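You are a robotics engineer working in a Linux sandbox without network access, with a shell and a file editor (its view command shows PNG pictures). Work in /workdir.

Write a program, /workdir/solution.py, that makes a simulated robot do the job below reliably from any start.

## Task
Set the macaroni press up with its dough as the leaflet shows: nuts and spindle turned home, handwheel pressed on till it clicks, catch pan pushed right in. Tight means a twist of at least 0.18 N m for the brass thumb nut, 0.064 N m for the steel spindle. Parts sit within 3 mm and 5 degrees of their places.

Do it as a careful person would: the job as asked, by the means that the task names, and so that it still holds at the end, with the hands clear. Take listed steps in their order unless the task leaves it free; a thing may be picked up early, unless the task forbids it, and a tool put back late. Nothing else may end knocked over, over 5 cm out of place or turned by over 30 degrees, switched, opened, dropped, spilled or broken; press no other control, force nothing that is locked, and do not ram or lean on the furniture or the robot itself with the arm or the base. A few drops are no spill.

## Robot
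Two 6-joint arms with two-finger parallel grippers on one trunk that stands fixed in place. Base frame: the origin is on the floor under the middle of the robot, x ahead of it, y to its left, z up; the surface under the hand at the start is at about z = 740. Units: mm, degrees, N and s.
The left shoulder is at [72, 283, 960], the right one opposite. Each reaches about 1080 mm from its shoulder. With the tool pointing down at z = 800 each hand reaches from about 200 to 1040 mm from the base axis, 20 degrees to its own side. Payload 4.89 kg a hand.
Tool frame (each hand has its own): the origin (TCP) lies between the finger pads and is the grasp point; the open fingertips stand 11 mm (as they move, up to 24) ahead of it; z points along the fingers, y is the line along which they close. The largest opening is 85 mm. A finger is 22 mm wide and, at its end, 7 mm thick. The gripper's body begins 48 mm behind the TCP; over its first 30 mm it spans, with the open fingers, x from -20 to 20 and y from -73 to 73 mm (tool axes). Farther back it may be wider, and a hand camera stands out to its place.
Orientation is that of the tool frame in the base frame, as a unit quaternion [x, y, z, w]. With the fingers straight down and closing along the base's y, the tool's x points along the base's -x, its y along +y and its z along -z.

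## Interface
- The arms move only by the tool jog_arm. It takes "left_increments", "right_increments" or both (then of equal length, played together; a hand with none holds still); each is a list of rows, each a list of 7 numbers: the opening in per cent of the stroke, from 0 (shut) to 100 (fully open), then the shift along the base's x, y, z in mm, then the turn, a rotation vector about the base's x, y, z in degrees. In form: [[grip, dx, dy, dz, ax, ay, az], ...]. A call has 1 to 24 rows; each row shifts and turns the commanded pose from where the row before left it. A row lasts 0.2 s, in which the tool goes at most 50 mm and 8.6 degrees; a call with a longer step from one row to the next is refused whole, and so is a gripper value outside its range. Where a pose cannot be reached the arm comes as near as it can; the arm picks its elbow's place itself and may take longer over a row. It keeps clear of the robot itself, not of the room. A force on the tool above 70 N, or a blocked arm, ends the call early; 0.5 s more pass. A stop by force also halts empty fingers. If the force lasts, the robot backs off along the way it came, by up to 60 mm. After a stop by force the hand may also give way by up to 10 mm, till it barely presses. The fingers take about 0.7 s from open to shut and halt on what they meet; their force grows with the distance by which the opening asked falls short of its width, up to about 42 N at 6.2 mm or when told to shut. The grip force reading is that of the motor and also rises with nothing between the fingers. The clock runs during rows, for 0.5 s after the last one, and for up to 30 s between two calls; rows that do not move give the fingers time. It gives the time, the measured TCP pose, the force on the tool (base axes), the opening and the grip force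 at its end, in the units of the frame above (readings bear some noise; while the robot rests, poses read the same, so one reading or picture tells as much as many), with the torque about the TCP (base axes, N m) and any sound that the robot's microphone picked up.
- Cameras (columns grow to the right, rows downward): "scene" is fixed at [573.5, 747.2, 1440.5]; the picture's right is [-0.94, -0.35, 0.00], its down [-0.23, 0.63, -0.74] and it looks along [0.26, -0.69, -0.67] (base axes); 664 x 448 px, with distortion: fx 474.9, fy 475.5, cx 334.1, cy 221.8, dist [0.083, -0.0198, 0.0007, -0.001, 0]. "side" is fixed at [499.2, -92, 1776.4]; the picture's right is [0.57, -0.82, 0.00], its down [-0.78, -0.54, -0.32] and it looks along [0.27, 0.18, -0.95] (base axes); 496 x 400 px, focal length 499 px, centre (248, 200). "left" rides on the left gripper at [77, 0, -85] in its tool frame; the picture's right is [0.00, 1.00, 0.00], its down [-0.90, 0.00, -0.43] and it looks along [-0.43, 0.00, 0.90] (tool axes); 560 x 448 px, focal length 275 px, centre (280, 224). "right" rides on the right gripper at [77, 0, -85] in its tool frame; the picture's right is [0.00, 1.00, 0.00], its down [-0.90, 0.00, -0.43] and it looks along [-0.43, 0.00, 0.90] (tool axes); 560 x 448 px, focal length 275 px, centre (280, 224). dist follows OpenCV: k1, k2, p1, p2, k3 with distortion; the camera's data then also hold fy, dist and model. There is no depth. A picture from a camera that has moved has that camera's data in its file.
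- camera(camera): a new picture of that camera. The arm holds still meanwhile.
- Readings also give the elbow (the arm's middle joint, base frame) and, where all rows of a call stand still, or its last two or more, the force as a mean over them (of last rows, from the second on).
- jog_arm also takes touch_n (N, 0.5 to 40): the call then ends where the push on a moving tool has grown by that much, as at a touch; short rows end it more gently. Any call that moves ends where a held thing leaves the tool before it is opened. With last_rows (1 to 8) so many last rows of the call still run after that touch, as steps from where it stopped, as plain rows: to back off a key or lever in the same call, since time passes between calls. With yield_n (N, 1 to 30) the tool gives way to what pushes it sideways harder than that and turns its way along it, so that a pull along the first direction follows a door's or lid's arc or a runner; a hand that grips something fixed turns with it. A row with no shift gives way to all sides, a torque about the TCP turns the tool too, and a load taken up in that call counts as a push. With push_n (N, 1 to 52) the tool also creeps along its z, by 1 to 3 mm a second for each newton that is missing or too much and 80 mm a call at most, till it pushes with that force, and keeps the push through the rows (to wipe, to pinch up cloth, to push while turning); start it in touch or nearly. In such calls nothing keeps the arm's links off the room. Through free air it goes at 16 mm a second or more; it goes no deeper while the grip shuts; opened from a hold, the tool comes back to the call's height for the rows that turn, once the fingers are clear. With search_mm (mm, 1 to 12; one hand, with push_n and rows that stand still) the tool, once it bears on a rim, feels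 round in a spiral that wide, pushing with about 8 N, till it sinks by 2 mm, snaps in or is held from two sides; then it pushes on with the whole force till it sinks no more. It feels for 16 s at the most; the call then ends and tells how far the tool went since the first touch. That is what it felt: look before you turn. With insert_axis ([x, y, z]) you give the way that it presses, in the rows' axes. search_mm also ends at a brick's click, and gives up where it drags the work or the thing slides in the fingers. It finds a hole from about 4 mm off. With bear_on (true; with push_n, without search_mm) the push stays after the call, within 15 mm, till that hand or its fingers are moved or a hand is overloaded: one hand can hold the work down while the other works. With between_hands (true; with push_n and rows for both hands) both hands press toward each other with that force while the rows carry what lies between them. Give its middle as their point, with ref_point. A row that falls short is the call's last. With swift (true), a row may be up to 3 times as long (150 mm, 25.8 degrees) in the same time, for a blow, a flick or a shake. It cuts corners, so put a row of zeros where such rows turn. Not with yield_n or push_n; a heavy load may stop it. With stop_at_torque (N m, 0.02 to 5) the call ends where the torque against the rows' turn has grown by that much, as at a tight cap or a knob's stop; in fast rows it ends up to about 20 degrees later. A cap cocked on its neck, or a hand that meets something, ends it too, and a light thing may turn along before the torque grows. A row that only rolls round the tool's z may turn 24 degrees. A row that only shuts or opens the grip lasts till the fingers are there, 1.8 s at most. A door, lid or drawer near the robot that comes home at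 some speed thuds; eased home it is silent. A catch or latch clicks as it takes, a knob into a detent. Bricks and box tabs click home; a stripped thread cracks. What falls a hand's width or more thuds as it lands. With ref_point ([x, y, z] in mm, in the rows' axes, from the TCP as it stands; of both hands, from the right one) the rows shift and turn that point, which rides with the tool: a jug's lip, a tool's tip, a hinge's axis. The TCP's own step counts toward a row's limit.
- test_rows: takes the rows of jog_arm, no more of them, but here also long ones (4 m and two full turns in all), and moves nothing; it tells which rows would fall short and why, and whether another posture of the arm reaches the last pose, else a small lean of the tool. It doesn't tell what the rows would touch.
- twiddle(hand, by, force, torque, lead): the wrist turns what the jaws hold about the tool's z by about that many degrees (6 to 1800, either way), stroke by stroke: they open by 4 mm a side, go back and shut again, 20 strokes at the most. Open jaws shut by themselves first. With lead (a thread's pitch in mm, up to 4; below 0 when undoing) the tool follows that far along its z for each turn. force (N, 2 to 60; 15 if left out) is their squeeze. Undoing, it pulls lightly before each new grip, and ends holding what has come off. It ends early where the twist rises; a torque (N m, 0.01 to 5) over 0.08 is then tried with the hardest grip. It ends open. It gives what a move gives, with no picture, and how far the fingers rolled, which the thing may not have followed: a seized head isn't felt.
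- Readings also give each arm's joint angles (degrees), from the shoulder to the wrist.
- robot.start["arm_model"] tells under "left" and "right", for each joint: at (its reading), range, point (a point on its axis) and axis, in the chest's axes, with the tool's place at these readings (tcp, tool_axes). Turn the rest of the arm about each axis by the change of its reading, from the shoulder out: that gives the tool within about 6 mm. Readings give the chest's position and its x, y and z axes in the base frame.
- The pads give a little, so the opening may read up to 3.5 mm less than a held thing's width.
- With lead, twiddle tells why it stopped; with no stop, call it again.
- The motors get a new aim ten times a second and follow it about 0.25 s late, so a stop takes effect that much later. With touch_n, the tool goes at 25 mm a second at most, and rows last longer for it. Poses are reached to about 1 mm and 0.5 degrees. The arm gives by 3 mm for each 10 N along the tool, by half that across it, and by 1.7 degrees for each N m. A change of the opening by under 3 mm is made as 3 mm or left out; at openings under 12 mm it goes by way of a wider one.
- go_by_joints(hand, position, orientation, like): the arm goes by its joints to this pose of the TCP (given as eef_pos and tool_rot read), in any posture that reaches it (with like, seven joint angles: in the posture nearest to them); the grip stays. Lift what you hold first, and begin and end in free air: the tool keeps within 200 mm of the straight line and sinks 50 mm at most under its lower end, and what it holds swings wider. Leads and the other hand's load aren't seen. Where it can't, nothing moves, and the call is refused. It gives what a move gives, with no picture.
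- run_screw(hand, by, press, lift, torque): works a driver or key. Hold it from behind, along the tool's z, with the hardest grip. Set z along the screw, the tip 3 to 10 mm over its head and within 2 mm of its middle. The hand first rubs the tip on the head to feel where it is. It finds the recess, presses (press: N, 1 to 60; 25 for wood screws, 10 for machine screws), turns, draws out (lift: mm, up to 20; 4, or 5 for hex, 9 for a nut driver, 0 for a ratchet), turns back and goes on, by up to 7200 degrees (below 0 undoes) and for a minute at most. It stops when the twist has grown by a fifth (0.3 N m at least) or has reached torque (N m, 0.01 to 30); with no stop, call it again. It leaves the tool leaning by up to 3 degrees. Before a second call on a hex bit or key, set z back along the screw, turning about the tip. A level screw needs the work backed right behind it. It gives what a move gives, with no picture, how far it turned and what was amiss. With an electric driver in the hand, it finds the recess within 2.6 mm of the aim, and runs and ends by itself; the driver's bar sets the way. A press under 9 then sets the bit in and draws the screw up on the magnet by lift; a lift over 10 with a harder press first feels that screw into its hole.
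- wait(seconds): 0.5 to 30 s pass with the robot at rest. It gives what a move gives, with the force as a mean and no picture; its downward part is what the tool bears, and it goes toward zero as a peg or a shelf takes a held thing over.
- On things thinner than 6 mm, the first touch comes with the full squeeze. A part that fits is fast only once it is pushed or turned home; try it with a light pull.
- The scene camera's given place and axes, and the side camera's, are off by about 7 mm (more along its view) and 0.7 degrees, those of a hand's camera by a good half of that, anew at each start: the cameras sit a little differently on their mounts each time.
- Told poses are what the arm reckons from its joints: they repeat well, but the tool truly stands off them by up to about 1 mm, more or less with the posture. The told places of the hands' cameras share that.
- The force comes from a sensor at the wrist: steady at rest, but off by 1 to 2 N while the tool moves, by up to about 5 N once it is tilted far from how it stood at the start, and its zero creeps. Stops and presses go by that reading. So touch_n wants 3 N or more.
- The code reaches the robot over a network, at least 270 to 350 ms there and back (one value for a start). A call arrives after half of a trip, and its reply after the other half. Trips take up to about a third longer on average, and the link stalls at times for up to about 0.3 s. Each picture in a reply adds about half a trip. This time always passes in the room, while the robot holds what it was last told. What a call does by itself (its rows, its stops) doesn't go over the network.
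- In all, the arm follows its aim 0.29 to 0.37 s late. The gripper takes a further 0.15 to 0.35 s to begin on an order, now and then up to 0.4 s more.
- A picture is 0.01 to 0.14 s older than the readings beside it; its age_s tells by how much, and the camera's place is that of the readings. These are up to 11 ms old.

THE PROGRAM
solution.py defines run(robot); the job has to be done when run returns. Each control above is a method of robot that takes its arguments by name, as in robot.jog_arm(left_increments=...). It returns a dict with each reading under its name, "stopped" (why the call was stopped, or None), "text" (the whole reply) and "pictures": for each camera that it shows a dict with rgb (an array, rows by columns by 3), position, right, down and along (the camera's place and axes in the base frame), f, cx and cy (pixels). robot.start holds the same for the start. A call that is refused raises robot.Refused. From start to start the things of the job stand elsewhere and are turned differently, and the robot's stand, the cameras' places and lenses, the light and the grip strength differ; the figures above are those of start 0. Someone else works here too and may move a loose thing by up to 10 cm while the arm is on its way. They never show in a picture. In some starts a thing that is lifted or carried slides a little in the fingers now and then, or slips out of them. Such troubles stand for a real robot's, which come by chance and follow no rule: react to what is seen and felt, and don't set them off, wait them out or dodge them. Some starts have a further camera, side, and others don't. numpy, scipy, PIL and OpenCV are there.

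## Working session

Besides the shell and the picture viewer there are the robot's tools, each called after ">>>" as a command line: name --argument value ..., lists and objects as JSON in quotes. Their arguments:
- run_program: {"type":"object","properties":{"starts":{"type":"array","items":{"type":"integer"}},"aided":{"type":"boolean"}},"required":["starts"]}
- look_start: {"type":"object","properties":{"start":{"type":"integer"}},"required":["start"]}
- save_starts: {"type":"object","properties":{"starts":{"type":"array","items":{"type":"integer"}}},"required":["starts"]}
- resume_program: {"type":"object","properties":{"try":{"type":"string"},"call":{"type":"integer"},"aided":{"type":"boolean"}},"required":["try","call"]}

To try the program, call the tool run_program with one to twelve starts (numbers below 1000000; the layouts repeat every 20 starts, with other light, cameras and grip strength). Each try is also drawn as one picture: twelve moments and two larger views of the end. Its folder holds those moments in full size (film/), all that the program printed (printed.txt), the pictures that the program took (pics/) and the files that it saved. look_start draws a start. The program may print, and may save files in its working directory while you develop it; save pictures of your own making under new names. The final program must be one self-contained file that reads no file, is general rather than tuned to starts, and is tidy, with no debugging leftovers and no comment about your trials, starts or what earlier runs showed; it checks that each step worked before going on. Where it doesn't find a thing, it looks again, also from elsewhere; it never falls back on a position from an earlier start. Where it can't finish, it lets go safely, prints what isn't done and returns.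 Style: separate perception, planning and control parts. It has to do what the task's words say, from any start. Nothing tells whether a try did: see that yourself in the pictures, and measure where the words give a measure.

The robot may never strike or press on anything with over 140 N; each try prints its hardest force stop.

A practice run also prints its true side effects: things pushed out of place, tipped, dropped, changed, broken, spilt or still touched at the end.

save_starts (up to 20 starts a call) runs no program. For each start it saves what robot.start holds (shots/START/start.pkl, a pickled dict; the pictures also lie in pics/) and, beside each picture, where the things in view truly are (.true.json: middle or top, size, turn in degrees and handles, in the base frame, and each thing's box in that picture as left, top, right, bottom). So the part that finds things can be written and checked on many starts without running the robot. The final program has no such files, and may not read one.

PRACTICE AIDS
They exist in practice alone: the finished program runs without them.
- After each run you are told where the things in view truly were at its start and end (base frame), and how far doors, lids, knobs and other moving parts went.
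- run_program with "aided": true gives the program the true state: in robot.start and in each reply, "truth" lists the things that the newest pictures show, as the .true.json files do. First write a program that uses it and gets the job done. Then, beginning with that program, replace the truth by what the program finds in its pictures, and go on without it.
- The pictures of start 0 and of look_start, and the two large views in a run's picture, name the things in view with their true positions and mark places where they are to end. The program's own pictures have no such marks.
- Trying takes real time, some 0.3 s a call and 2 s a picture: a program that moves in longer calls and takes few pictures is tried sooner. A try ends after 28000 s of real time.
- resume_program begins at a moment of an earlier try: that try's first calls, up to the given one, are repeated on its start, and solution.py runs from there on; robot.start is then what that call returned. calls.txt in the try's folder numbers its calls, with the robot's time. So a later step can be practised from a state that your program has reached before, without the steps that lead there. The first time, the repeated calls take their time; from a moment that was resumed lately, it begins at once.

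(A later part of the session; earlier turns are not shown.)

```bash
cd /workdir && sed -n 1,360p src/d_control.py
```

```text
# ======================================================================================
# Control
# ======================================================================================

PINCH = 43.8  # the opening at which the fingers hold the dough with some 2 N, well under what dents it
SEATED = 4.5  # a part that a picture shows no higher than this over its seat has gone in
CENTRED = 2.3  # dough that a picture shows no farther than this from the axis is left as it is
ATTEMPTS = 14


class Setback(Exception):
    """A step went wrong; another attempt may put it right."""


def steps_through(poses):
    return [np.r_[b.p - a.p, turn_between(a.R, b.R)] for a, b in zip(poses, poses[1:])]


def eased_steps(start, end, pace, roll=0.0):
    """Rows of a straight move that begins and ends at half its pace (mm a row)."""
    angle = abs(roll) + np.linalg.norm(turn_between(start.R, end.R @ turn(-UP * roll)))
    length = max(np.linalg.norm(end.p - start.p) / pace, angle / 8.3)
    if length < 0.003:
        return []
    count = int(np.ceil(length))
    shares = np.r_[0, (np.arange(count) + 0.5) / count, 1] if length > 0.3 else [0, 1]
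    return steps_through([between(start, end, roll, share) for share in shares])


def pause(rows):
    return [np.zeros(6)] * rows


class Arm:
    """The moves and readings of one arm."""

    def __init__(self, robot, side, scene):
        self.robot, self.side, self.scene = robot, side, scene
        self.outward = 1 if side == "left" else -1
        self.chain, self.camera = Chain(robot.start, side), Camera()
        self.opening, self.grasp, self.sounds = OPEN, None, ""
        self.offset = told_tool_pose(robot.start["pictures"][side]).p - robot.start[side + "_eef_pos"]
        self._take(robot.start)

    def _take(self, reply):
        self.reply = reply
        self.pose = Pose(self.read("eef_pos") + self.offset, Rotation.from_quat(self.read("tool_rot")).as_matrix())
        self.sounds += str(reply.get("heard") or "")

    def read(self, name):
        return np.array(self.reply[f"{self.side}_{name}"], float)

    @property
    def roll(self):
        return self.chain.sense * self.read("joint angles")[6]

    def look(self):
        picture = self.robot.camera(camera=self.side)["pictures"][self.side]
        return View(picture, self.camera, self.read("gripper_width"))

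    def jog(self, steps, **options):
        """Runs rows of shift and turn; tells why they were stopped, if they were."""
        for first in range(0, len(steps), 24):
            rows = [[100 * self.opening / OPEN, *map(float, step)] for step in steps[first:first + 24]]
            self._take(self.robot.jog_arm(**{self.side + "_increments": rows}, **options))
            if self.reply["stopped"]:
                return self.reply["stopped"]
        return None

    def move(self, steps):
        stopped = self.jog(steps)
        if stopped:
            raise Setback(stopped)

    def set_fingers(self, opening):
        self.opening = float(np.clip(opening, 0, OPEN))
        self.move(pause(1))

    def glide(self, pose, pace=20):
        self.move(eased_steps(self.pose, pose, pace) + pause(2))

    def travel(self, pose):
        """Goes up, across and down to a pose."""
        posture = self.chain.posture(pose)
        if posture is None:
            raise Setback("a pose is out of reach")
        roll = posture[0] - self.roll
        hand = self.grasp.load if self.grasp else hand_spheres(max(self.opening, self.read("gripper_width")))
        rise, fall = plan_route(self.scene, self.chain, self.pose, pose, roll, hand)
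        pace = 30 if self.grasp else 45
        self.move(eased_steps(self.pose, rise, pace) + eased_steps(rise, fall, pace, roll)
                  + eased_steps(fall, pose, 22) + pause(2))

    def creep(self, pose, pace=2.0, touch=5.0):
        """Goes toward a pose until something is touched; gives the way that is left."""
        start = self.pose
        angle = np.linalg.norm(turn_between(start.R, pose.R))
        count = int(max(np.linalg.norm(pose.p - start.p) / pace, angle / 2)) + 1
        if not self.jog(steps_through([between(start, pose, 0, i / count) for i in range(count + 1)]), touch_n=touch):
            self.jog(pause(2))
        return (pose.p - self.pose.p) @ unit(pose.p - start.p)

    def grip_force(self):
        """The middle one of three readings at rest."""
        forces = []
        for _ in range(3):
            self.jog(pause(1))
            forces.append(self.read("finger_force"))
        return np.median(forces)

    def loaded(self):
        """Whether anything is between the fingers, be they shut or only drawn up to the dough."""
        if self.opening:
            return self.read("finger_force") > 1 or self.grip_force() > 0.35
        return self.read("gripper_width") > 5

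    def holds(self, grip):
        return self.loaded() and (self.opening > 0 or abs(self.read("gripper_width") - grip.width) < 4.5)

    def park(self):
        self.opening = OPEN
        self.travel(Pose([430, self.outward * 420, 1040], pointing_down()))


class Screwing:
    """Turns a held nut or spindle home, stroke by stroke."""

    FIRST, LAST, UTMOST = -165.0, 135.0, 166.0  # the wrist's roll: a stroke's ends, and its limit in tightening

    def __init__(self, arm, seat):
        self.arm, self.thread, self.grip = arm, seat.thread, arm.grasp.grip
        self.home = arm.scene.stand(seat.pose.p)
        self.height = (arm.pose @ arm.grasp.hold.inverse()).p[2] - self.home[2]
        self.zero = 0.0

    @property
    def twist(self):
        return self.arm.read("moment")[2] - self.zero

    def _rows(self, angle, size, pitch):
        count = int(np.ceil(abs(angle) / size))
        return [np.r_[-UP * pitch * angle / count / 360, self.arm.pose.axis * angle / count]] * count if count else []

    def _turn(self, rows, **options):
        before = self.arm.roll
        stopped = self.arm.jog(rows, **options)
        self.height -= (self.arm.roll - before) / 360 * self.thread.pitch
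        if not self.arm.holds(self.grip):
            raise Setback("it left the fingers while it was turned")
        return stopped

    def catch(self):
        """The first stroke, about the thread's own axis and under a light push; the part has to sink with it."""
        arm, start, height = self.arm, self.arm.pose, self.height
        axis = (start @ arm.grasp.hold.inverse()).p
        poses = [Pose(axis, turn(-UP * angle)) @ start.shifted(-axis) for angle in np.arange(0, self.LAST - arm.roll, 8)]
        self._turn(steps_through(poses) + pause(1), push_n=5, stop_at_torque=2 * self.thread.torque)
        if start.p[2] - arm.pose.p[2] < 0.7 * (height - self.height) - 0.8:
            raise Setback("the thread does not catch")

    def regrip(self):
        """Rolls back with open fingers and only then lines up, since until it moves the arm stays as it was pulled."""
        arm, grip = self.arm, self.grip
        back = (arm.roll - self.FIRST + 4) // grip.spins.step * grip.spins.step
        arm.set_fingers(grip.width + 14)
        arm.move(self._rows(-back, 23, 0) + pause(2))
        arm.glide(Pose(self.home + UP * (max(self.height, 0) + grip.level), pointing_down(arm.pose.yaw + 180)), 10)
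        self.zero = arm.read("moment")[2]
        arm.set_fingers(0)

    def stroke(self):
        """Turns on, briskly while home is still far; tells whether the twist has risen."""
        pitch, angle = self.thread.pitch, self.LAST - self.arm.roll
        brisk = np.clip((self.height - 1.2) / pitch * 360, 0, angle)
        return self._turn(self._rows(brisk, 20, pitch) + self._rows(angle - brisk, 6, pitch), stop_at_torque=self.thread.snug)

    def tighten(self):
        """Turns on in small steps until the twist that stays at rest is high enough."""
        for _ in range(24):
            if self.arm.roll > self.UTMOST:
                break
            self._turn(self._rows(self.thread.step, self.thread.step, self.thread.pitch) + pause(2))
            if self.twist >= self.thread.torque:
                return True
        return False

    def drive(self):
        for _ in range(int(max(self.height, 0) / self.thread.pitch * 1.2) + 6):
            self.regrip()
            if self.stroke() and self.tighten():
                if abs(self.height) > 3.5:
                    raise Setback("it is tight, but not at the end of its thread")
                return
        raise Setback("it does not get tight")


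class Job:
    def __init__(self, robot):
        self.robot, self.scene = robot, Scene()
        self.left, self.right = self.arms = [Arm(robot, side, self.scene) for side in ("left", "right")]
        self.busy = self.left  # the arm that is over the table
        self.fitters = {}  # for each seat whose part has been taken, the arm that puts it in

    def use(self, arm):
        if self.busy is not arm:
            self.busy.park()
        self.busy = arm
        return arm

    def view_from(self, arm, position, yaw=0.0, lean=0.0):
        if not arm.grasp:
            arm.opening = OPEN
        hand = arm.grasp.load if arm.grasp else hand_spheres(OPEN + 10)
        arm.travel(plan_look(self.scene, arm.chain, position, yaw, lean, hand))
        view = arm.look()
        if self.scene.leaflet:
            view.overlook(self.scene.leaflet(PRINT))
        return view

    # ---- finding things

    def stand_in(self, view):
        found = search([view], STAND, lattice(np.arange(400, 950, 6), np.arange(-350, 350, 6), [TABLE]))
        return found[0].pose if found and found[0].score > 0.4 else None

    def find_stand(self, arm):
        for x, y in ((700, 0), (600, 120), (780, -120), (520, -120), (800, 150)):
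            self.scene.stand = self.stand_in(self.view_from(arm, [x, y * arm.outward, 1045])) or self.scene.stand
            if self.scene.stand:
                return
        raise Setback("the stand is not to be seen")

    def calibrate(self, arm):
        views = []
        for yaw, lean, ahead, z in ((-60, 0, 30, 1000), (0, -12, 70, 1030), (60, 0, 30, 1000)):
            position = self.scene.stand.p * [1, 1, 0] + turn(UP * yaw * arm.outward) @ [ahead, 0, z]
            views.append(self.view_from(arm, position, yaw * arm.outward, lean))
        arm.camera.mount = NOMINAL_MOUNT
        self.scene.stand, support = calibrate(arm.camera, views, self.stand_in(views[1]) or self.scene.stand)
        if support < 0.5:
            self.scene.stand = None
            raise Setback("the stand does not look as it should")

    def follow_stand(self, views, *covers):
        """Brings the stand's pose up to date; the covers are placed shapes that may hide it besides its parts."""
        pose, support = track_stand(views, self.scene.stand, [*self.scene.press()[1:], *covers])
        if support < 0.46:
            self.scene.stand = self.stand_in(views[-1]) or self.scene.stand
            raise Setback("the stand is not where it was")
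        self.scene.stand = pose

    def survey(self, arm, parts, wide=False):
        """Looks over an arm's side of the table for parts."""
        scene = self.scene
        x, y = scene.stand.p[:2]
        spots = [(-50, 330, 1045), (110, 300, 1045), (30, 170, 1045)]
        spots += [(150, 90, 1000), (-110, 60, 1000), (-130, 280, 960), (60, 430, 960)] * wide
        views = [self.view_from(arm, [min(x + ahead, 850), y + aside * arm.outward, z]) for ahead, aside, z in spots]
        scene.views = [view for view in scene.views if view.camera is not arm.camera] + views
        if not scene.leaflet:
            found = search(views, LEAFLET, lattice(np.arange(x + 90, 1100, 5), np.arange(-300, 400, 5), [TABLE]))
            scene.leaflet = found[0].pose if found and found[0].score > SEEN else None
        cells = scene.cells(np.arange(330, FARTHEST, 3), y + arm.outward * np.arange(-60 * wide, 560 + 80 * wide, 3))
        for part in parts:
            earlier = [seen for seen in scene.loose if seen.part is part and (seen.middle[1] - y) * arm.outward > 0]
            missing = sum(seat.part is part for seat in self.undone())
            found = search(views, part, cells, [*part.rests, *part.fallen * wide], 30, earlier)
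            found = sorted(map(scene.doubted, filter(scene.admits, found)), key=lambda seen: -seen.score)[:missing]
            if len(found) == missing:
                scene.forget(*(seen for seen in earlier if seen.score < SURE or found[-1].score > SURE))
            for seen in found:
                if all(other.part is part or seen.score > other.score or np.linalg.norm(other.middle - seen.middle) > 22
                       for other in scene.loose):
                    scene.note(seen)

    def known(self, part):
        return best_of(seen for seen in self.scene.loose if seen.part is part)

    def fitter(self, seat):
        """The arm that puts a part in: that of the part's side, unless only the other reaches the seat."""
        seen = self.known(seat.part)
        arms = sorted(self.arms, key=lambda arm: arm.outward * (self.scene.stand.p[1] - seen.middle[1]))
        hover = self.scene.stand(seat.pose.p) + UP * (seat.rest + seat.hover + seat.part.grip.level + 6)
        return next((arm for arm in arms if arm.chain.reaches(hover)), arms[0])

    def fetcher(self, seen, fitter):
        """The fitter if it reaches a part well, else the arm whose shoulder is nearer."""
        if fitter.chain.reaches(np.r_[seen.middle[:2], 900]):
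            return fitter
        return min(self.arms, key=lambda arm: np.linalg.norm(arm.chain.points[0] - seen.middle))

    def locate(self, part):
        """A sighting of a part; where there is none, each side of the table is looked over again."""
        for arm in sorted(self.arms, key=lambda arm: arm is not self.busy):
            if not self.known(part) or self.known(part).score < SEEN:
                self.survey(self.use(arm), [part], wide=True)
        if not self.known(part):
            raise Setback("it is not to be seen")
        return self.known(part)

    def views_round(self, arm, aim, yaw, back=0):
        """Two views of a place, with the tool turned to either side and drawn back toward its camera."""
        return [self.view_from(arm, aim - turn(UP * yaw)[:, 0] * back, yaw)
                for yaw in sorted((-yaw, yaw), key=lambda yaw: abs(yaw + arm.roll))]

    def look_closely(self, arm, seen):
        """Two views from near by, four where there is doubt, and the sighting that they bear out."""
        scene, part = self.scene, seen.part
        for _ in range(3):
            aim = np.r_[seen.pose([0, -20 * (part is PAN), part.height / 2])[:2], 865 + max(part.height, 55) / 2]
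            views = self.views_round(arm, aim, 40)
            scene.forget(seen)
            areas = [scene.cells_round(aim, reach) for reach in (70 if part in (PAN, SPINDLE) else 40, 150)]
            found = recognise(views, part, areas, scene.admits)
            if not found or (np.linalg.norm(found.middle - seen.middle) < 30 and (found.score < SURE or found.pose.tilt > 2)):
                scene.note(found or seen)
                views += self.views_round(arm, aim, 130, 40)
                scene.forget(found or seen)
                found = recognise(views, part, areas, scene.admits)
            if found:
                scene.note(found)
                if np.linalg.norm(found.middle - seen.middle) < 30:
                    return views, found
            scene.mirages.append(seen)
            if not found:
                break
            seen = found
        raise Setback("it is not where it was")

    def find_holder(self, arm):
        """Looks, past the held spindle, for the block in which it stands."""
        scene = self.scene
        middle = (scene.holder or arm.pose).p
        for reach, aside in ((50, 55), (250, -80)):
            views = self.views_round(arm, [middle[0], middle[1] + aside, 900 + reach / 3], 40)
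            found = recognise(views, HOLDER, [scene.cells_round(middle, reach)], scene.admits)
            if found and found.pose.tilt < 15:
                scene.holder = found.pose
                return
        raise Setback("its holder is not to be seen")

    # ---- taking and putting down

    def fetch(self, seat):
        """Gets a part into the hand that is to put it in, by way of the table if need be; gives that arm."""
        for _ in range(7):
            seen = self.locate(seat.part)
            fitter = self.fitter(seat)
            arm = self.use(self.fetcher(seen, fitter))
            if self.take(arm, seen) and arm is fitter:
                self.fitters[seat], arm.sounds = arm, ""
                return arm
            self.put_down(arm, fitter)
        raise Setback("it cannot be stood upright")

    def take(self, arm, seen):
        """Picks a part up; tells whether it is held fit for putting in."""
        scene, part = self.scene, seen.part
```

```bash
cd /workdir && sed -n 360,703p src/d_control.py
```

```text
        scene, part = self.scene, seen.part
        views, seen = self.look_closely(arm, seen)
        cost, grasp = plan_pan_grasp(scene, arm.chain, seen) if part is PAN and seen.pose.tilt < 45 else (np.inf, None)
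        by_handle = cost < 12 and scene.visit_cost(arm.chain, grasp.tool, grasp.hand, seen) < 2
        if not by_handle:
            cost, grasp = plan_grasp(scene, arm.chain, seen)
        if cost > 12:
            raise Setback("there is no room to take it")
        scene.misses.append(grasp.tool)
        arm.opening = grasp.opening
        arm.travel(grasp.tool.shifted(-grasp.tool.axis * STANDOFF))
        views.append(arm.look())
        if fit(views[-1:], part.shape, seen.pose, six(1.5, 2), (4, 3, 2, 1.5))[1] < 0.35:
            raise Setback("it was moved")
        grasp.tool = grasp.tool.shifted(refine(views, part, seen.pose, six([1, 1, 0.3], 0.1), (3, 2, 1.5)).middle - seen.middle)
        if arm.creep(grasp.tool.shifted(grasp.tool.axis * grasp.grip.feel), 4) > 3.5 + grasp.grip.feel:
            raise Setback("the fingers met something")
        grasp.hold = grasp.hold @ Pose(grasp.tool.inverse()(arm.pose.p) * [1, 0, 1])
        self.grip(arm, grasp)
        scene.forget(seen)
        scene.misses.clear()
        if seen.in_holder:
            scene.holder = Pose(seen.pose.p)
        out = scene.way_out(seen)
        if out.any():
            arm.creep(arm.pose.shifted(UP * 8), 3)
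            if arm.creep(arm.pose.shifted(out), 3) > 4:
                raise Setback("it is caught under the deck")
        arm.glide(arm.pose.shifted(UP * (45 if part is SPINDLE else 25)), 10)
        if not arm.holds(grasp.grip):
            raise Setback("it slipped out")
        return by_handle if part is PAN else grasp.grip is part.grip and not grasp.lean and seen.pose.tilt < 8

    def grip(self, arm, grasp):
        if grasp.part is DOUGH:
            self.pinch(arm)
        else:
            arm.set_fingers(0)
        if not arm.holds(grasp.grip):
            raise Setback("the fingers missed it")
        arm.grasp = grasp

    def pinch(self, arm):
        """Draws the fingers up to the dough. Where it gives way too easily, it is later taken across that line."""
        arm.opening = PINCH - 1.5 * self.scene.dented(arm.pose)
        arm.jog(pause(1))
        if 0.35 < arm.grip_force() < 1.3:
            self.scene.dents.append(arm.pose.R[:, 1])
            raise Setback("it gives way in the fingers")

    def check_hold(self, arm, view):
        grasp = arm.grasp
        expected = grasp.hold.inverse()
        squeeze = (arm.read("gripper_width") + 2.2) / 48 if grasp.part is DOUGH else 1
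        pose, support = held_pose(view, grasp.part, expected, expected(grasp.grip.middle), squeeze)
        if not arm.holds(grasp.grip):
            raise Setback("it slipped out")
        if support > 0.4:
            grasp.hold = pose.inverse()

    def check_hold_and_stand(self, arm):
        view = arm.look()
        self.check_hold(arm, view)
        self.follow_stand([view], (arm.grasp.part.shape, view.tool @ arm.grasp.hold.inverse()))

    def let_go(self, arm, width, rise=45):
        arm.grasp = None
        arm.set_fingers(width + 14)
        arm.glide(arm.pose.shifted(-arm.pose.axis * rise), 12)

    def put_down(self, arm, next_arm):
        """Sets the held part down on a free spot, as nearly upright as it can."""
        grasp, part = arm.grasp, arm.grasp.part
        in_holder = part is SPINDLE and not grasp.lays
        if in_holder:
            self.find_holder(arm)
        cost, spot = plan_put_down(self.scene, arm.chain, grasp, next_arm.chain)
        if cost > 12:
            raise Setback("there is no room to put it down")
        above = spot.shifted(UP * (46 if in_holder else 30))
        arm.travel(above @ grasp.hold)
        self.check_hold(arm, arm.look())
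        start, goal = above.shifted(-UP * 6) @ grasp.hold, spot.shifted(-UP * (1 if part is DOUGH else 3)) @ grasp.hold
        unsure = unit(np.cross(goal.R[:, 1], UP))  # the picture hardly tells where along this line the tip is
        for by in (0, 3, -3, 6, -6, 9, -9):
            arm.glide(start.shifted(unsure * by), 10)
            if arm.creep(goal.shifted(unsure * by), 1.5 if in_holder else 2, 3) < 22 or not in_holder:
                break
        else:
            raise Setback("it does not go into its holder")
        self.scene.note(Sighting(part, spot, GUESSED))
        if part is DOUGH:
            self.scene.dents.clear()
        self.let_go(arm, grasp.grip.width + 6 if spot.tilt < 1 or grasp.lays else OPEN)

    def free_hand(self, in_place):
        """Puts down what is still held (in place, or if it is stuck: on what is under it), opens and rises."""
        arm = self.busy
        arm.jog(pause(2))
        if arm.grasp and arm.loaded():
            if not in_place and arm.creep(arm.pose.shifted(UP * min(40, HIGHEST - arm.pose.p[2])), 3) < 10:
                self.put_down(arm, arm)
                return
            arm.creep(Pose([*arm.pose.p[:2], TABLE], arm.pose.R), 4, 3)
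        if arm.grasp:
            self.scene.note(Sighting(arm.grasp.part, Pose([*arm.pose.p[:2], BOARD]), GUESSED))
        arm.grasp = None
        if arm.pose.p[2] < HIGHEST - 30:
            arm.set_fingers(max(arm.opening, arm.read("gripper_width") + 12))
            arm.creep(arm.pose.shifted(-arm.pose.axis * 30), 3, 6)

    # ---- putting the press together

    def bring(self, arm, seat):
        """Carries the held part to just over its seat and lines it up; gives where it is to be lowered to."""
        scene, grasp = self.scene, arm.grasp
        place = plan_seating(scene, arm.chain, grasp, seat)[1]
        if place is None:
            raise Setback("its place is out of reach")
        for height in sorted({max(seat.hover, OVER_POSTS - place.p[2]), seat.hover}, reverse=True):
            over = arm.chain.within_reach(scene.stand @ place.shifted(UP * height) @ grasp.hold)
            if np.linalg.norm((arm.pose.p - over.p)[:2]) < 60 and np.linalg.norm(turn_between(arm.pose.R, over.R)) < 20:
                arm.glide(over, 15)
            else:
                arm.travel(over)
            self.check_hold_and_stand(arm)
        arm.glide(scene.stand @ place.shifted(UP * (seat.hover - 2)) @ grasp.hold, 10)
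        return scene.stand @ place @ grasp.hold

    def lower(self, arm, seat, tool):
        """Lowers the held part until it bears, feeling round if it stands on a rim; tells whether it went in."""
        if seat.part is DOUGH:
            arm.creep(tool, touch=3)
        else:
            arm.creep(tool.shifted(-UP * (3 if seat.thread else 1)))
            if arm.pose.p[2] - tool.p[2] > seat.leeway:
                arm.jog(pause(3), push_n=10, search_mm=4, insert_axis=[0, 0, -1])
        if not arm.holds(arm.grasp.grip):
            raise Setback("it slipped out")
        return arm.pose.p[2] - tool.p[2] < seat.leeway

    def take_in_place(self, arm, seat, height):
        """Takes hold of a part that stands in line over its seat; gives where it is to be lowered to."""
        scene = self.scene
        grasp = next(grasps(Sighting(seat.part, scene.stand @ seat.pose, GUESSED), seat.part.grip, [0]))[1]
        place = plan_seating(scene, arm.chain, grasp, seat)[1]
        if place is None:
            raise Setback("its place is out of reach")
        tool = scene.stand @ place @ grasp.hold
        arm.opening = grasp.opening
        arm.travel(tool.shifted(UP * (height - seat.rest + 25)))
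        if arm.creep(tool.shifted(UP * (height - seat.rest))) > 3.5:
            raise Setback("the fingers met something")
        self.grip(arm, grasp)
        return tool

    def fasten(self, arm, seat, caught):
        """Screws or presses the lowered part home, if it is one that needs it, and lets go of it."""
        width = arm.grasp.grip.width
        if seat.thread:
            screwing = Screwing(arm, seat)
            if not caught:
                screwing.catch()
            arm.grasp = None
            screwing.drive()
        if seat.part is HANDWHEEL:
            for force in (18, 27, 36, 45):
                if "snap" not in arm.sounds:
                    arm.jog(pause(6), push_n=force)
            arm.jog(pause(6), push_n=2, yield_n=3)
            if "snap" not in arm.sounds:
                raise Setback("it does not click")
        self.let_go(arm, width, 25)

    def view_of(self, seat, yaw=None, ahead=0):
        """A picture from just over a seat, or from ahead of it; without a yaw, the tool stays turned as it is."""
        arm, home = self.use(self.fitters[seat]), self.scene.stand @ seat.pose
        yaw = wrap(arm.pose.yaw + 180) if yaw is None else yaw
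        view = self.view_from(arm, home.p + turn(UP * yaw) @ [ahead, 0, seat.part.height + 45], yaw)
        self.follow_stand([view], (seat.part.shape, home))
        return view

    def height_over(self, seat):
        """Looks, from up to three sides, how high a part stands over its seat; infinite if it is not there."""
        height = np.inf
        for yaw in (None, -35, 35):
            if height > SEATED:
                view = self.view_of(seat, yaw)
                height = min(height, height_over_seat(view, seat, self.scene.stand, self.scene.press()))
        return height

    def put_in(self, seat):
        """Puts a part in, going on from where an earlier attempt has left it."""
        height = self.height_over(seat) if seat in self.fitters else np.inf
        if height == np.inf:
            arm = self.fetch(seat)
            if not any(self.lower(arm, seat, self.bring(arm, seat)) for _ in range(3)):
                raise Setback("it does not go in")
            self.fasten(arm, seat, caught=False)
        elif height > SEATED or seat.fast:
            arm = self.fitters[seat]
            tool = self.take_in_place(arm, seat, height)
            if height > seat.rest + seat.leeway and not self.lower(arm, seat, tool):
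                raise Setback("it does not go in")
            self.fasten(arm, seat, caught=height < seat.rest - 2)
        if seat.fast:
            self.view_of(seat)  # the stand may have slid under the hand
        elif self.height_over(seat) > SEATED:
            self.scene.note(Sighting(seat.part, self.scene.stand @ seat.pose, GUESSED))
            raise Setback("it does not sit in its place")
        self.scene.settle(seat)

    def centre_dough(self):
        """Brings dough that has settled against the barrel's wall nearer to the axis, by the play of barrel and die."""
        arm = self.fitters[DOUGH_SEAT]
        for _ in range(3):
            view = self.view_of(DOUGH_SEAT, ahead=60)  # the camera looks straight down the bore
            offset = dough_offset(view, self.scene.stand @ DOUGH_SEAT.pose)
            if np.linalg.norm(offset) < CENTRED:
                break
            self.take_in_place(arm, BARREL_SEAT, 0)
            arm.grasp = None
            arm.creep(arm.pose.shifted(-3 * unit(offset)), 0.5, 12)
            self.let_go(arm, BARREL.grip.width, 25)

    def pan_pose(self):
        """Looks where the pan lies between the rails, in the stand's frame; None if it does not."""
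        scene, arm = self.scene, self.use(self.fitters[PAN_HOME])
        inward = scene.stand.R[:, 1]
        yaw = np.degrees(np.arctan2(inward[1], inward[0]))
        views = [self.view_from(arm, scene.stand.p - inward * 60 + UP * 260, wrap(yaw + side)) for side in (-30, 30)]
        self.follow_stand(views)
        pose = pan_between_rails(views, scene.stand, scene.press())
        if pose:
            scene.loose = [seen for seen in scene.loose if seen.part is not PAN]
        return pose

    def lay_pan(self):
        """Leads the pan's nose under the deck and sets it down between the rails, unless it is there; gives its pose."""
        laid = self.pan_pose() if PAN_HOME in self.fitters else None
        if laid:
            return laid
        scene, arm = self.scene, self.fetch(PAN_HOME)
        grasp = arm.grasp
        entry = plan_pan_entry(scene, arm.chain, grasp)[1]
        if entry is None:
            raise Setback("its place is out of reach")
        arm.travel(arm.chain.within_reach(scene.stand @ entry.shifted(UP * (PAN_HOVER + 40)) @ grasp.hold))
        self.check_hold_and_stand(arm)
        way = [scene.stand @ pose @ grasp.hold for pose in (entry.shifted(UP * PAN_HOVER), entry, PAN_LAID.shifted(UP * PAN_LIFT))]
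        arm.glide(way[0], 10)
        for last, pose in zip(way, way[1:]):
            if arm.creep(pose, 3, 4) > 4:
                arm.creep(last, 3)
                raise Setback("it meets the press")
        for aside in (0, 2, -2, 0):  # where it bears early, it is on a rail
            over, down = (scene.stand @ PAN_LAID.shifted([aside, 0, z]) @ grasp.hold for z in (PAN_LIFT, -2))
            arm.creep(over)
            if arm.creep(down, 1.5, 4) < 5.3:
                break
        arm.grasp = None
        arm.set_fingers(grasp.opening)
        arm.glide(arm.pose.shifted(UP * 40), 10)
        laid = self.pan_pose()
        if not laid:
            scene.note(Sighting(PAN, scene.stand @ PAN_LAID, GUESSED))
            raise Setback("it does not lie between the rails")
        return laid

    def push_pan(self):
        scene = self.scene
        way = 10 - self.lay_pan().p[1]
        plans = [(*plan_pan_push(scene, arm.chain, way), arm) for arm in self.arms]
        cost, home, arm = min(plans, key=lambda plan: plan[0] + 0.1 * (plan[2] is not self.busy))
        if cost > 12:
            raise Setback("there is no room to push it")
        inward = scene.stand.R[:, 1]
        self.fitters[PAN_HOME] = self.use(arm)
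        arm.set_fingers(0)
        arm.travel(home.shifted(UP * 35 - inward * way))
        if arm.creep(home.shifted(-inward * way), 3) > 3:
            raise Setback("the fingers met something")
        left = arm.creep(home.shifted(inward * 10), 2, 6)
        if left > 12.5:
            left = arm.creep(home.shifted(inward * 10), 1, 12)
        arm.glide(arm.pose.shifted(-inward * 15), 8)
        arm.glide(arm.pose.shifted(UP * 50), 12)
        pose = self.pan_pose()
        if not (-2.3 < pose.p[1] < 3.5 if pose else 1.5 < left < 12.5):  # seen to be in, or hidden and felt at its stop
            raise Setback("it is not right in")
        scene.settle(PAN_HOME)

    # ---- the whole job

    def get_to_know(self, arm, parts):
        self.use(arm)
        if not self.scene.stand:
            self.find_stand(arm)
        self.calibrate(arm)
        self.survey(arm, parts)

    def tried(self, name, step, *arguments):
        """Tells whether a step went through; prints the trouble if it did not."""
        try:
            step(*arguments)
        except (Setback, self.robot.Refused) as trouble:
            print(f"{name}: {trouble}")
            return False
        return True

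    def attempt(self, name, step, *arguments):
        """Repeats a step until it goes through, each time with an empty hand and now and then a fresh look round."""
        for count in range(1, ATTEMPTS + 1):
            if self.tried(name, step, *arguments):
                print(f"{name}: done")
                return
            if not any(self.tried(name, self.free_hand, in_place) for in_place in (False, False, True)):
                break
            if count % 2 == 0 and self.scene.stand:
                self.tried(name, self.survey, self.busy, list(dict.fromkeys(seat.part for seat in self.undone())))
        raise Setback(f"{name}: given up")

    def undone(self):
        return [seat for seat in [*SEATS, PAN_HOME] if seat not in self.scene.seated]

    def assemble(self):
        self.attempt("right side", self.get_to_know, self.right, [BRIDGE, NUT, SPINDLE, HANDWHEEL])
        self.attempt("left side", self.get_to_know, self.left, [DIE, BARREL, DOUGH, PLUNGER, PAN])
        self.attempt("pan found", self.locate, PAN)
        pan_turn = plan_pan_turn(self.scene, self.fitter(PAN_HOME).chain, self.known(PAN))
        for count, seat in enumerate(SEATS):
            if count == pan_turn:
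                self.attempt("pan laid ready", self.lay_pan)
            self.attempt(seat.part.name, self.put_in, seat)
            if seat is DOUGH_SEAT:
                self.attempt("dough centred", self.centre_dough)
        self.attempt("pan", self.push_pan)


def run(robot):
    job = Job(robot)
    if not job.tried("press", job.assemble):
        print("Not in place:", ", ".join(seat.part.name for seat in job.undone()))
    job.tried("hands clear", job.busy.park)
```

```bash
cd /workdir && cat lg.sh; cat x_drop2.py; for r in runs/036_*; do echo == $r; grep -c "does not go into its holder" $r/log.txt; done; grep -n -B22 "does not go into its holder" runs/036_start278/log.txt | cut -c1-210 | head -80
```

```text
#!/bin/bash
# lg.sh run from to [pattern to drop]
awk -v a=$2 -v b=$3 '$1+0>=a && $1+0<=b' runs/$1/log.txt | grep -v -E "${4:-XXXX}" | sed -e 's/stopped in row/ROW/; s/(right hand)//; s/(left hand)//; s/  */ /g; s/; the commanded.*//; s/the force on the tool changed by.*/TOUCH/; s/the torque grew.*/TORQUE/' | cut -c1-${W:-170}

def _assemble(self):
    self.attempt("right side", self.get_to_know, self.right, [BRIDGE, NUT, SPINDLE, HANDWHEEL])
    self.attempt("left side", self.get_to_know, self.left, [DIE, BARREL, DOUGH, PLUNGER, PAN])
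    rng=np.random.default_rng(int(abs(self.scene.stand.p[0])*1000))
    by={s.part.name:s for s in [*SEATS,PAN_HOME]}
    for name in _PLAN:
        seat=by[name]
        for cycle in range(_CYCLES+1):
            if _T[0]>_LIMIT: return
            t0=_T[0]
            if not self.tried('TEST',self.attempt,name,self.fetch,seat):
                _print('RESULT',name,cycle,'FAILED'); _log('RESULT',name,cycle,'FAILED'); self.tried('x',self.free_hand,True); break
            arm=self.busy; arm.look()
            _log('RESULT',name,cycle,f'{_T[0]-t0:.0f}s',_tr(name))
            if cycle==_CYCLES:
                self.tried('x',self.free_hand,False); break
            R=turn(unit([*rng.normal(size=2),0])*(rng.uniform(30,50) if name=='nut' else rng.uniform(0,_TILT))) @ arm.pose.R
            self.tried('drop',arm.glide,arm.pose.shifted(UP*rng.uniform(90,220)),30)
            if arm.chain.posture(Pose(arm.pose.p,R)): self.tried('drop',arm.glide,Pose(arm.pose.p,R),30)
            arm.opening=arm.read('gripper_width')+8; arm.jog(pause(1))
            _log('DROP',name,_ps(arm.pose))
            self.free_hand(False)
Job.assemble=_assemble
_CYCLES,_LIMIT,_TILT=4,2300,5; ATTEMPTS=8
_PLAN=['spindle','nut','pan']
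== runs/036_start278
5
== runs/036_start280
1
== runs/036_start283
2
== runs/036_start289
3
== runs/036_start295
2
== runs/036_start297
0
223- 548.3  look #55 r [ 0.2  0.3 -0.2]
224- 552.5   jog r n14  p[ 820.5 -196.1  916.7] roll46 w23.9/0 ff40.5 F[-1.7  1.4 -1.4] Mz0.0  
225- 552.5  look #56 r [ 0.2  0.2 -0.2]
226- 552.5  recognise holder [55, 56] 0.83 ev94 t0 [ 820.2 -250.7  749.1] []
227- 552.5  plan_put_down 0.25 [ 820.2 -250.7  749.1] y30 t0.0
228- 557.1   jog r n15  p[ 809.6 -244.7  871.5] roll32 w23.9/0 ff41.1 F[-1.   0.2 -0.4] Mz0.09  
229- 557.1  look #57 r [0.7 0.1 0.4]
230- 557.1  held spindle 0.48 [0. 0. 0. 0. 0. 0.] at [ 820.9 -250.4  838.1] t0 [(826, -252, 837, -26, 7)]
231- 559.3   jog r n4  p[ 810.1 -244.9  867.1] roll32 w23.9/0 ff40.3 F[-0.7  0.  -0.5] Mz0.08  
232- 562.0   jog r n30 {'touch_n': 3} p[ 810.  -244.9  857.3] roll32 w23.9/0 ff41.1 F[-0.8 -0.6 -0.1] Mz0.17 stopped in row 10 (right hand): the force on the tool changed by as much as was asked; the commanded 
233- 563.7   jog r n4  p[ 812.4 -246.1  865.7] roll32 w23.9/0 ff40.9 F[-1.2 -0.1 -1.6] Mz0.1  
234- 566.2   jog r n29 {'touch_n': 3} p[ 812.6 -246.1  857.2] roll32 w23.9/0 ff40.9 F[-0.4  0.2  0.2] Mz0.06 stopped in row 9 (right hand): the force on the tool changed by as much as was asked; the commanded p
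235- 568.4   jog r n5  p[ 807.2 -243.2  866.3] roll32 w23.9/0 ff40.9 F[-0.4  0.2 -1.5] Mz0.05  
236- 571.0   jog r n29 {'touch_n': 3} p[ 807.2 -243.   856.8] roll32 w23.9/0 ff40.5 F[-1.   0.  -0.3] Mz0.11 stopped in row 9 (right hand): the force on the tool changed by as much as was asked; the commanded p
237- 572.9   jog r n5  p[ 815.1 -247.7  866.3] roll32 w23.9/0 ff40.6 F[-1.6 -0.2 -2.3] Mz0.13  
238- 575.4   jog r n29 {'touch_n': 3} p[ 815.2 -247.9  857.1] roll32 w23.9/0 ff41.0 F[-1.1 -0.4  0.1] Mz0.15 stopped in row 9 (right hand): the force on the tool changed by as much as was asked; the commanded p
239- 577.3   jog r n5  p[ 804.2 -242.   866.6] roll33 w23.9/0 ff40.5 F[-1.  -0.6 -1.5] Mz0.12  
240- 580.0   jog r n29 {'touch_n': 3} p[ 804.4 -241.9  856.6] roll33 w23.9/0 ff40.7 F[-0.4 -0.1  0.3] Mz0.08 stopped in row 9 (right hand): the force on the tool changed by as much as was asked; the commanded p
241- 581.9   jog r n5  p[ 817.2 -248.7  866.2] roll32 w23.9/0 ff40.7 F[-1.7  0.1 -1.8] Mz0.1  
242- 584.5   jog r n29 {'touch_n': 3} p[ 817.5 -248.6  856.9] roll32 w23.9/0 ff40.8 F[-1.1 -0.2  0.2] Mz0.13 stopped in row 9 (right hand): the force on the tool changed by as much as was asked; the commanded p
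243- 586.6   jog r n6  p[ 801.6 -241.   866.3] roll33 w23.9/0 ff40.6 F[-0.9 -0.2 -1.3] Mz0.1  
244- 589.5   jog r n29 {'touch_n': 3} p[ 801.4 -240.7  854.6] roll33 w23.9/0 ff40.9 F[-2.1 -0.3 -0.7] Mz0.07 stopped in row 10 (right hand): the force on the tool changed by as much as was asked; the commanded 
245: 589.5 == spindle: it does not go into its holder
--
250- 599.2  look #58 r [ 0.1 -0.3 -0.2]
251- 603.4   jog r n14  p[ 820.6 -195.2  917. ] roll-33 w23.9/0 ff40.9 F[-0.5  1.1 -1.7] Mz-0.01  
252- 603.4  look #59 r [ 0.1  0.3 -0.2]
253- 603.4  recognise holder [58, 59] 0.82 ev91 t0 [ 820.1 -250.7  749.1] []
254- 603.4  plan_put_down 0.25 [ 820.1 -250.7  749.1] y30 t0.0
255- 609.2   jog r n21  p[ 809.4 -244.4  872.1] roll32 w23.9/0 ff40.5 F[-1.4  0.1 -1.5] Mz0.12  
256- 609.2  look #60 r [ 0.6 -0.2  0.2]
257- 609.2  held spindle 0.54 [0. 0. 0. 0. 0. 0.] at [ 820.3 -250.6  838.4] t0 [(825, -252, 838, -25, 6)]
258- 611.4   jog r n4  p[ 809.3 -244.4  866.8] roll32 w23.9/0 ff40.6 F[-0.8 -0.5 -0.7] Mz0.13  
259- 614.1   jog r n29 {'touch_n': 3} p[ 809.3 -244.6  857.1] roll32 w23.9/0 ff41.2 F[-0.5  0.2  0.7] Mz0.08 stopped in row 9 (right hand): the force on the tool changed by as much as was asked; the commanded p
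260- 615.8   jog r n4  p[ 812.6 -246.4  866.6] roll32 w23.9/0 ff41.0 F[-1.3  0.1 -2.3] Mz0.09  
261- 618.3   jog r n29 {'touch_n': 3} p[ 812.6 -245.8  856.9] roll32 w23.9/0 ff40.8 F[-0.6 -0.1  0.4] Mz0.08 stopped in row 9 (right hand): the force on the tool changed by as much as was asked; the commanded p
262- 620.2   jog r n5  p[ 807.4 -243.6  867. ] roll32 w23.9/0 ff40.9 F[-0.5  0.1 -1.5] Mz0.05  
263- 622.9   jog r n30 {'touch_n': 3} p[ 807.4 -243.6  857. ] roll32 w23.9/0 ff41.3 F[-0.8 -0.1 -0.3] Mz0.12 stopped in row 9 (right hand): the force on the tool changed by as much as was asked; the commanded p
264- 624.8   jog r n5  p[ 814.7 -247.8  866.6] roll32 w23.9/0 ff40.7 F[-1.3 -0.5 -2.3] Mz0.14  
265- 627.3   jog r n29 {'touch_n': 3} p[ 815.1 -247.8  857.3] roll32 w23.9/0 ff40.4 F[-1.4 -0.1  0.3] Mz0.12 stopped in row 9 (right hand): the force on the tool changed by as much as was asked; the commanded p
266- 629.2   jog r n5  p[ 804.9 -241.7  866.4] roll32 w23.6/0 ff40.8 F[-0.4  0.1 -1.9] Mz0.04  
267- 631.8   jog r n29 {'touch_n': 3} p[ 805.  -242.2  856.8] roll32 w23.6/0 ff41.0 F[-1.3  0.1  0.3] Mz0.11 stopped in row 9 (right hand): the force on the tool changed by as much as was asked; the commanded p
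268- 633.7   jog r n5  p[ 817.  -248.6  865.8] roll32 w23.6/0 ff41.1 F[-1.4  0.3 -1.5] Mz0.09  
269- 636.2   jog r n29 {'touch_n': 3} p[ 817.1 -248.6  857. ] roll32 w23.6/0 ff40.8 F[-0.7 -0.8  0.4] Mz0.17 stopped in row 9 (right hand): the force on the tool changed by as much as was asked; the commanded p
270- 638.1   jog r n5  p[ 801.7 -240.4  866.2] roll33 w23.6/0 ff40.8 F[ 0.   0.6 -2.4] Mz-0.01  
271- 640.9   jog r n29 {'touch_n': 3} p[ 801.8 -240.8  854. ] roll33 w23.6/0 ff40.5 F[-1.6 -0.3 -1.7] Mz0.1 stopped in row 10 (right hand): the force on the tool changed by as much as was asked; the commanded p
272: 640.9 == spindle: it does not go into its holder
--
277- 650.7  look #61 r [ 0.4 -0.  -0. ]
278- 654.6   jog r n13  p[ 819.9 -195.9  916.8] roll-33 w23.6/0 ff40.5 F[-1.   0.8 -1.2] Mz-0.02  
279- 654.6  look #62 r [ 0.4  0.1 -0.1]
280- 654.6  recognise holder [61, 62] 0.83 ev94 t0 [ 820.4 -250.8  749.1] []
281- 654.6  plan_put_down 0.25 [ 820.4 -250.8  749.1] y30 t0.0
282- 660.5   jog r n21  p[ 810.4 -244.7  872.4] roll32 w23.6/0 ff40.7 F[-0.9  0.  -1.2] Mz0.09  
283- 660.5  look #63 r [0.5 0.  0.3]
284- 660.5  held spindle 0.54 [0. 0. 0. 0. 0. 0.] at [ 821.4 -250.7  838.9] t0 [(826, -253, 838, -25, 6)]
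285- 662.6   jog r n4  p[ 810.2 -244.8  866.5] roll32 w23.6/0 ff40.6 F[-0.5  0.3 -1.2] Mz0.04  
286- 665.3   jog r n29 {'touch_n': 3} p[ 809.7 -244.9  856.9] roll32 w23.6/0 ff40.8 F[-1.2  0.  -0.1] Mz0.12 stopped in row 10 (right hand): the force on the tool changed by as much as was asked; the commanded 
287- 667.2   jog r n5  p[ 812.7 -246.5  866.4] roll32 w23.6/0 ff40.4 F[-0.9  0.4 -2. ] Mz0.05  
288- 669.8   jog r n29 {'touch_n': 3} p[ 812.9 -246.6  857. ] roll32 w23.6/0 ff40.5 F[-1.   0.3  0.4] Mz0.1 stopped in row 9 (right hand): the force on the tool changed by as much as was asked; the commanded po
289- 671.7   jog r n5  p[ 807.4 -243.   866.3] roll32 w23.6/0 ff40.6 F[-0.2 -0.4 -1.3] Mz0.07  
290- 674.4   jog r n29 {'touch_n': 3} p[ 807.2 -243.   856.8] roll32 w23.6/0 ff41.0 F[ 0.  -0.6 -0.1] Mz0.09 stopped in row 9 (right hand): the force on the tool changed by as much as was asked; the commanded p
291- 676.2   jog r n5  p[ 814.8 -247.9  866.5] roll32 w23.6/0 ff40.7 F[-1.2  0.2 -2. ] Mz0.08  
292- 678.9   jog r n29 {'touch_n': 3} p[ 815.1 -247.9  856.9] roll32 w23.6/0 ff40.7 F[-0.8  0.3 -0.2] Mz0.08 stopped in row 9 (right hand): the force on the tool changed by as much as was asked; the commanded p
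293- 680.8   jog r n5  p[ 804.8 -241.6  866.6] roll33 w23.6/0 ff40.8 F[-1.   0.  -1.4] Mz0.09  
294- 683.3   jog r n29 {'touch_n': 3} p[ 805.1 -242.2  856.9] roll33 w23.6/0 ff40.9 F[-1.2  0.   0.6] Mz0.09 stopped in row 9 (right hand): the force on the tool changed by as much as was asked; the commanded p
295- 685.2   jog r n5  p[ 817.1 -248.8  866.1] roll32 w23.6/0 ff40.9 F[-1.2 -0.3 -1.4] Mz0.12  
296- 687.9   jog r n29 {'touch_n': 3} p[ 817.6 -249.   857.2] roll32 w23.6/0 ff40.1 F[-1.4 -0.3 -0.5] Mz0.16 stopped in row 9 (right hand): the force on the tool changed by as much as was asked; the commanded p
297- 689.8   jog r n5  p[ 802.3 -240.4  866.3] roll33 w23.6/0 ff40.5 F[-0.6 -0.4 -1.6] Mz0.11  
298- 692.5   jog r n29 {'touch_n': 3} p[ 802.3 -240.6  855. ] roll33 w23.6/0 ff40.8 F[-1.3 -0.5 -1.6] Mz0.09 stopped in row 10 (right hand): the force on the tool changed by as much as was asked; the commanded 
299: 692.5 == spindle: it does not go into its holder
--
478-1129.8  look #104 r [ 0.1  0.2 -0.4]
479-1134.0   jog r n14  p[ 820.2 -195.7  916.6] roll47 w23.9/0 ff40.6 F[-1.   0.9 -0.6] Mz0.01  
480-1134.0  look #105 r [ 0.3 -0.2 -0.1]
481-1134.0  recognise holder [104, 105] 0.83 ev93 t0 [ 820.1 -250.6  749.1] []
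482-1134.0  plan_put_down 0.25 [ 820.1 -250.6  749.1] y-30 t0.0
483-1138.4   jog r n14  p[ 810.  -245.   872.7] roll32 w23.9/0 ff40.8 F[-2.1  0.4 -0.5] Mz0.15  
484-1138.4  look #106 r [ 0.5 -0.   0.3]
485-1138.4  held spindle 0.69 [0. 0. 0. 0. 0. 0.] at [ 820.3 -250.7  838.8] t0 [(823, -251, 837, 150, 2)]
```

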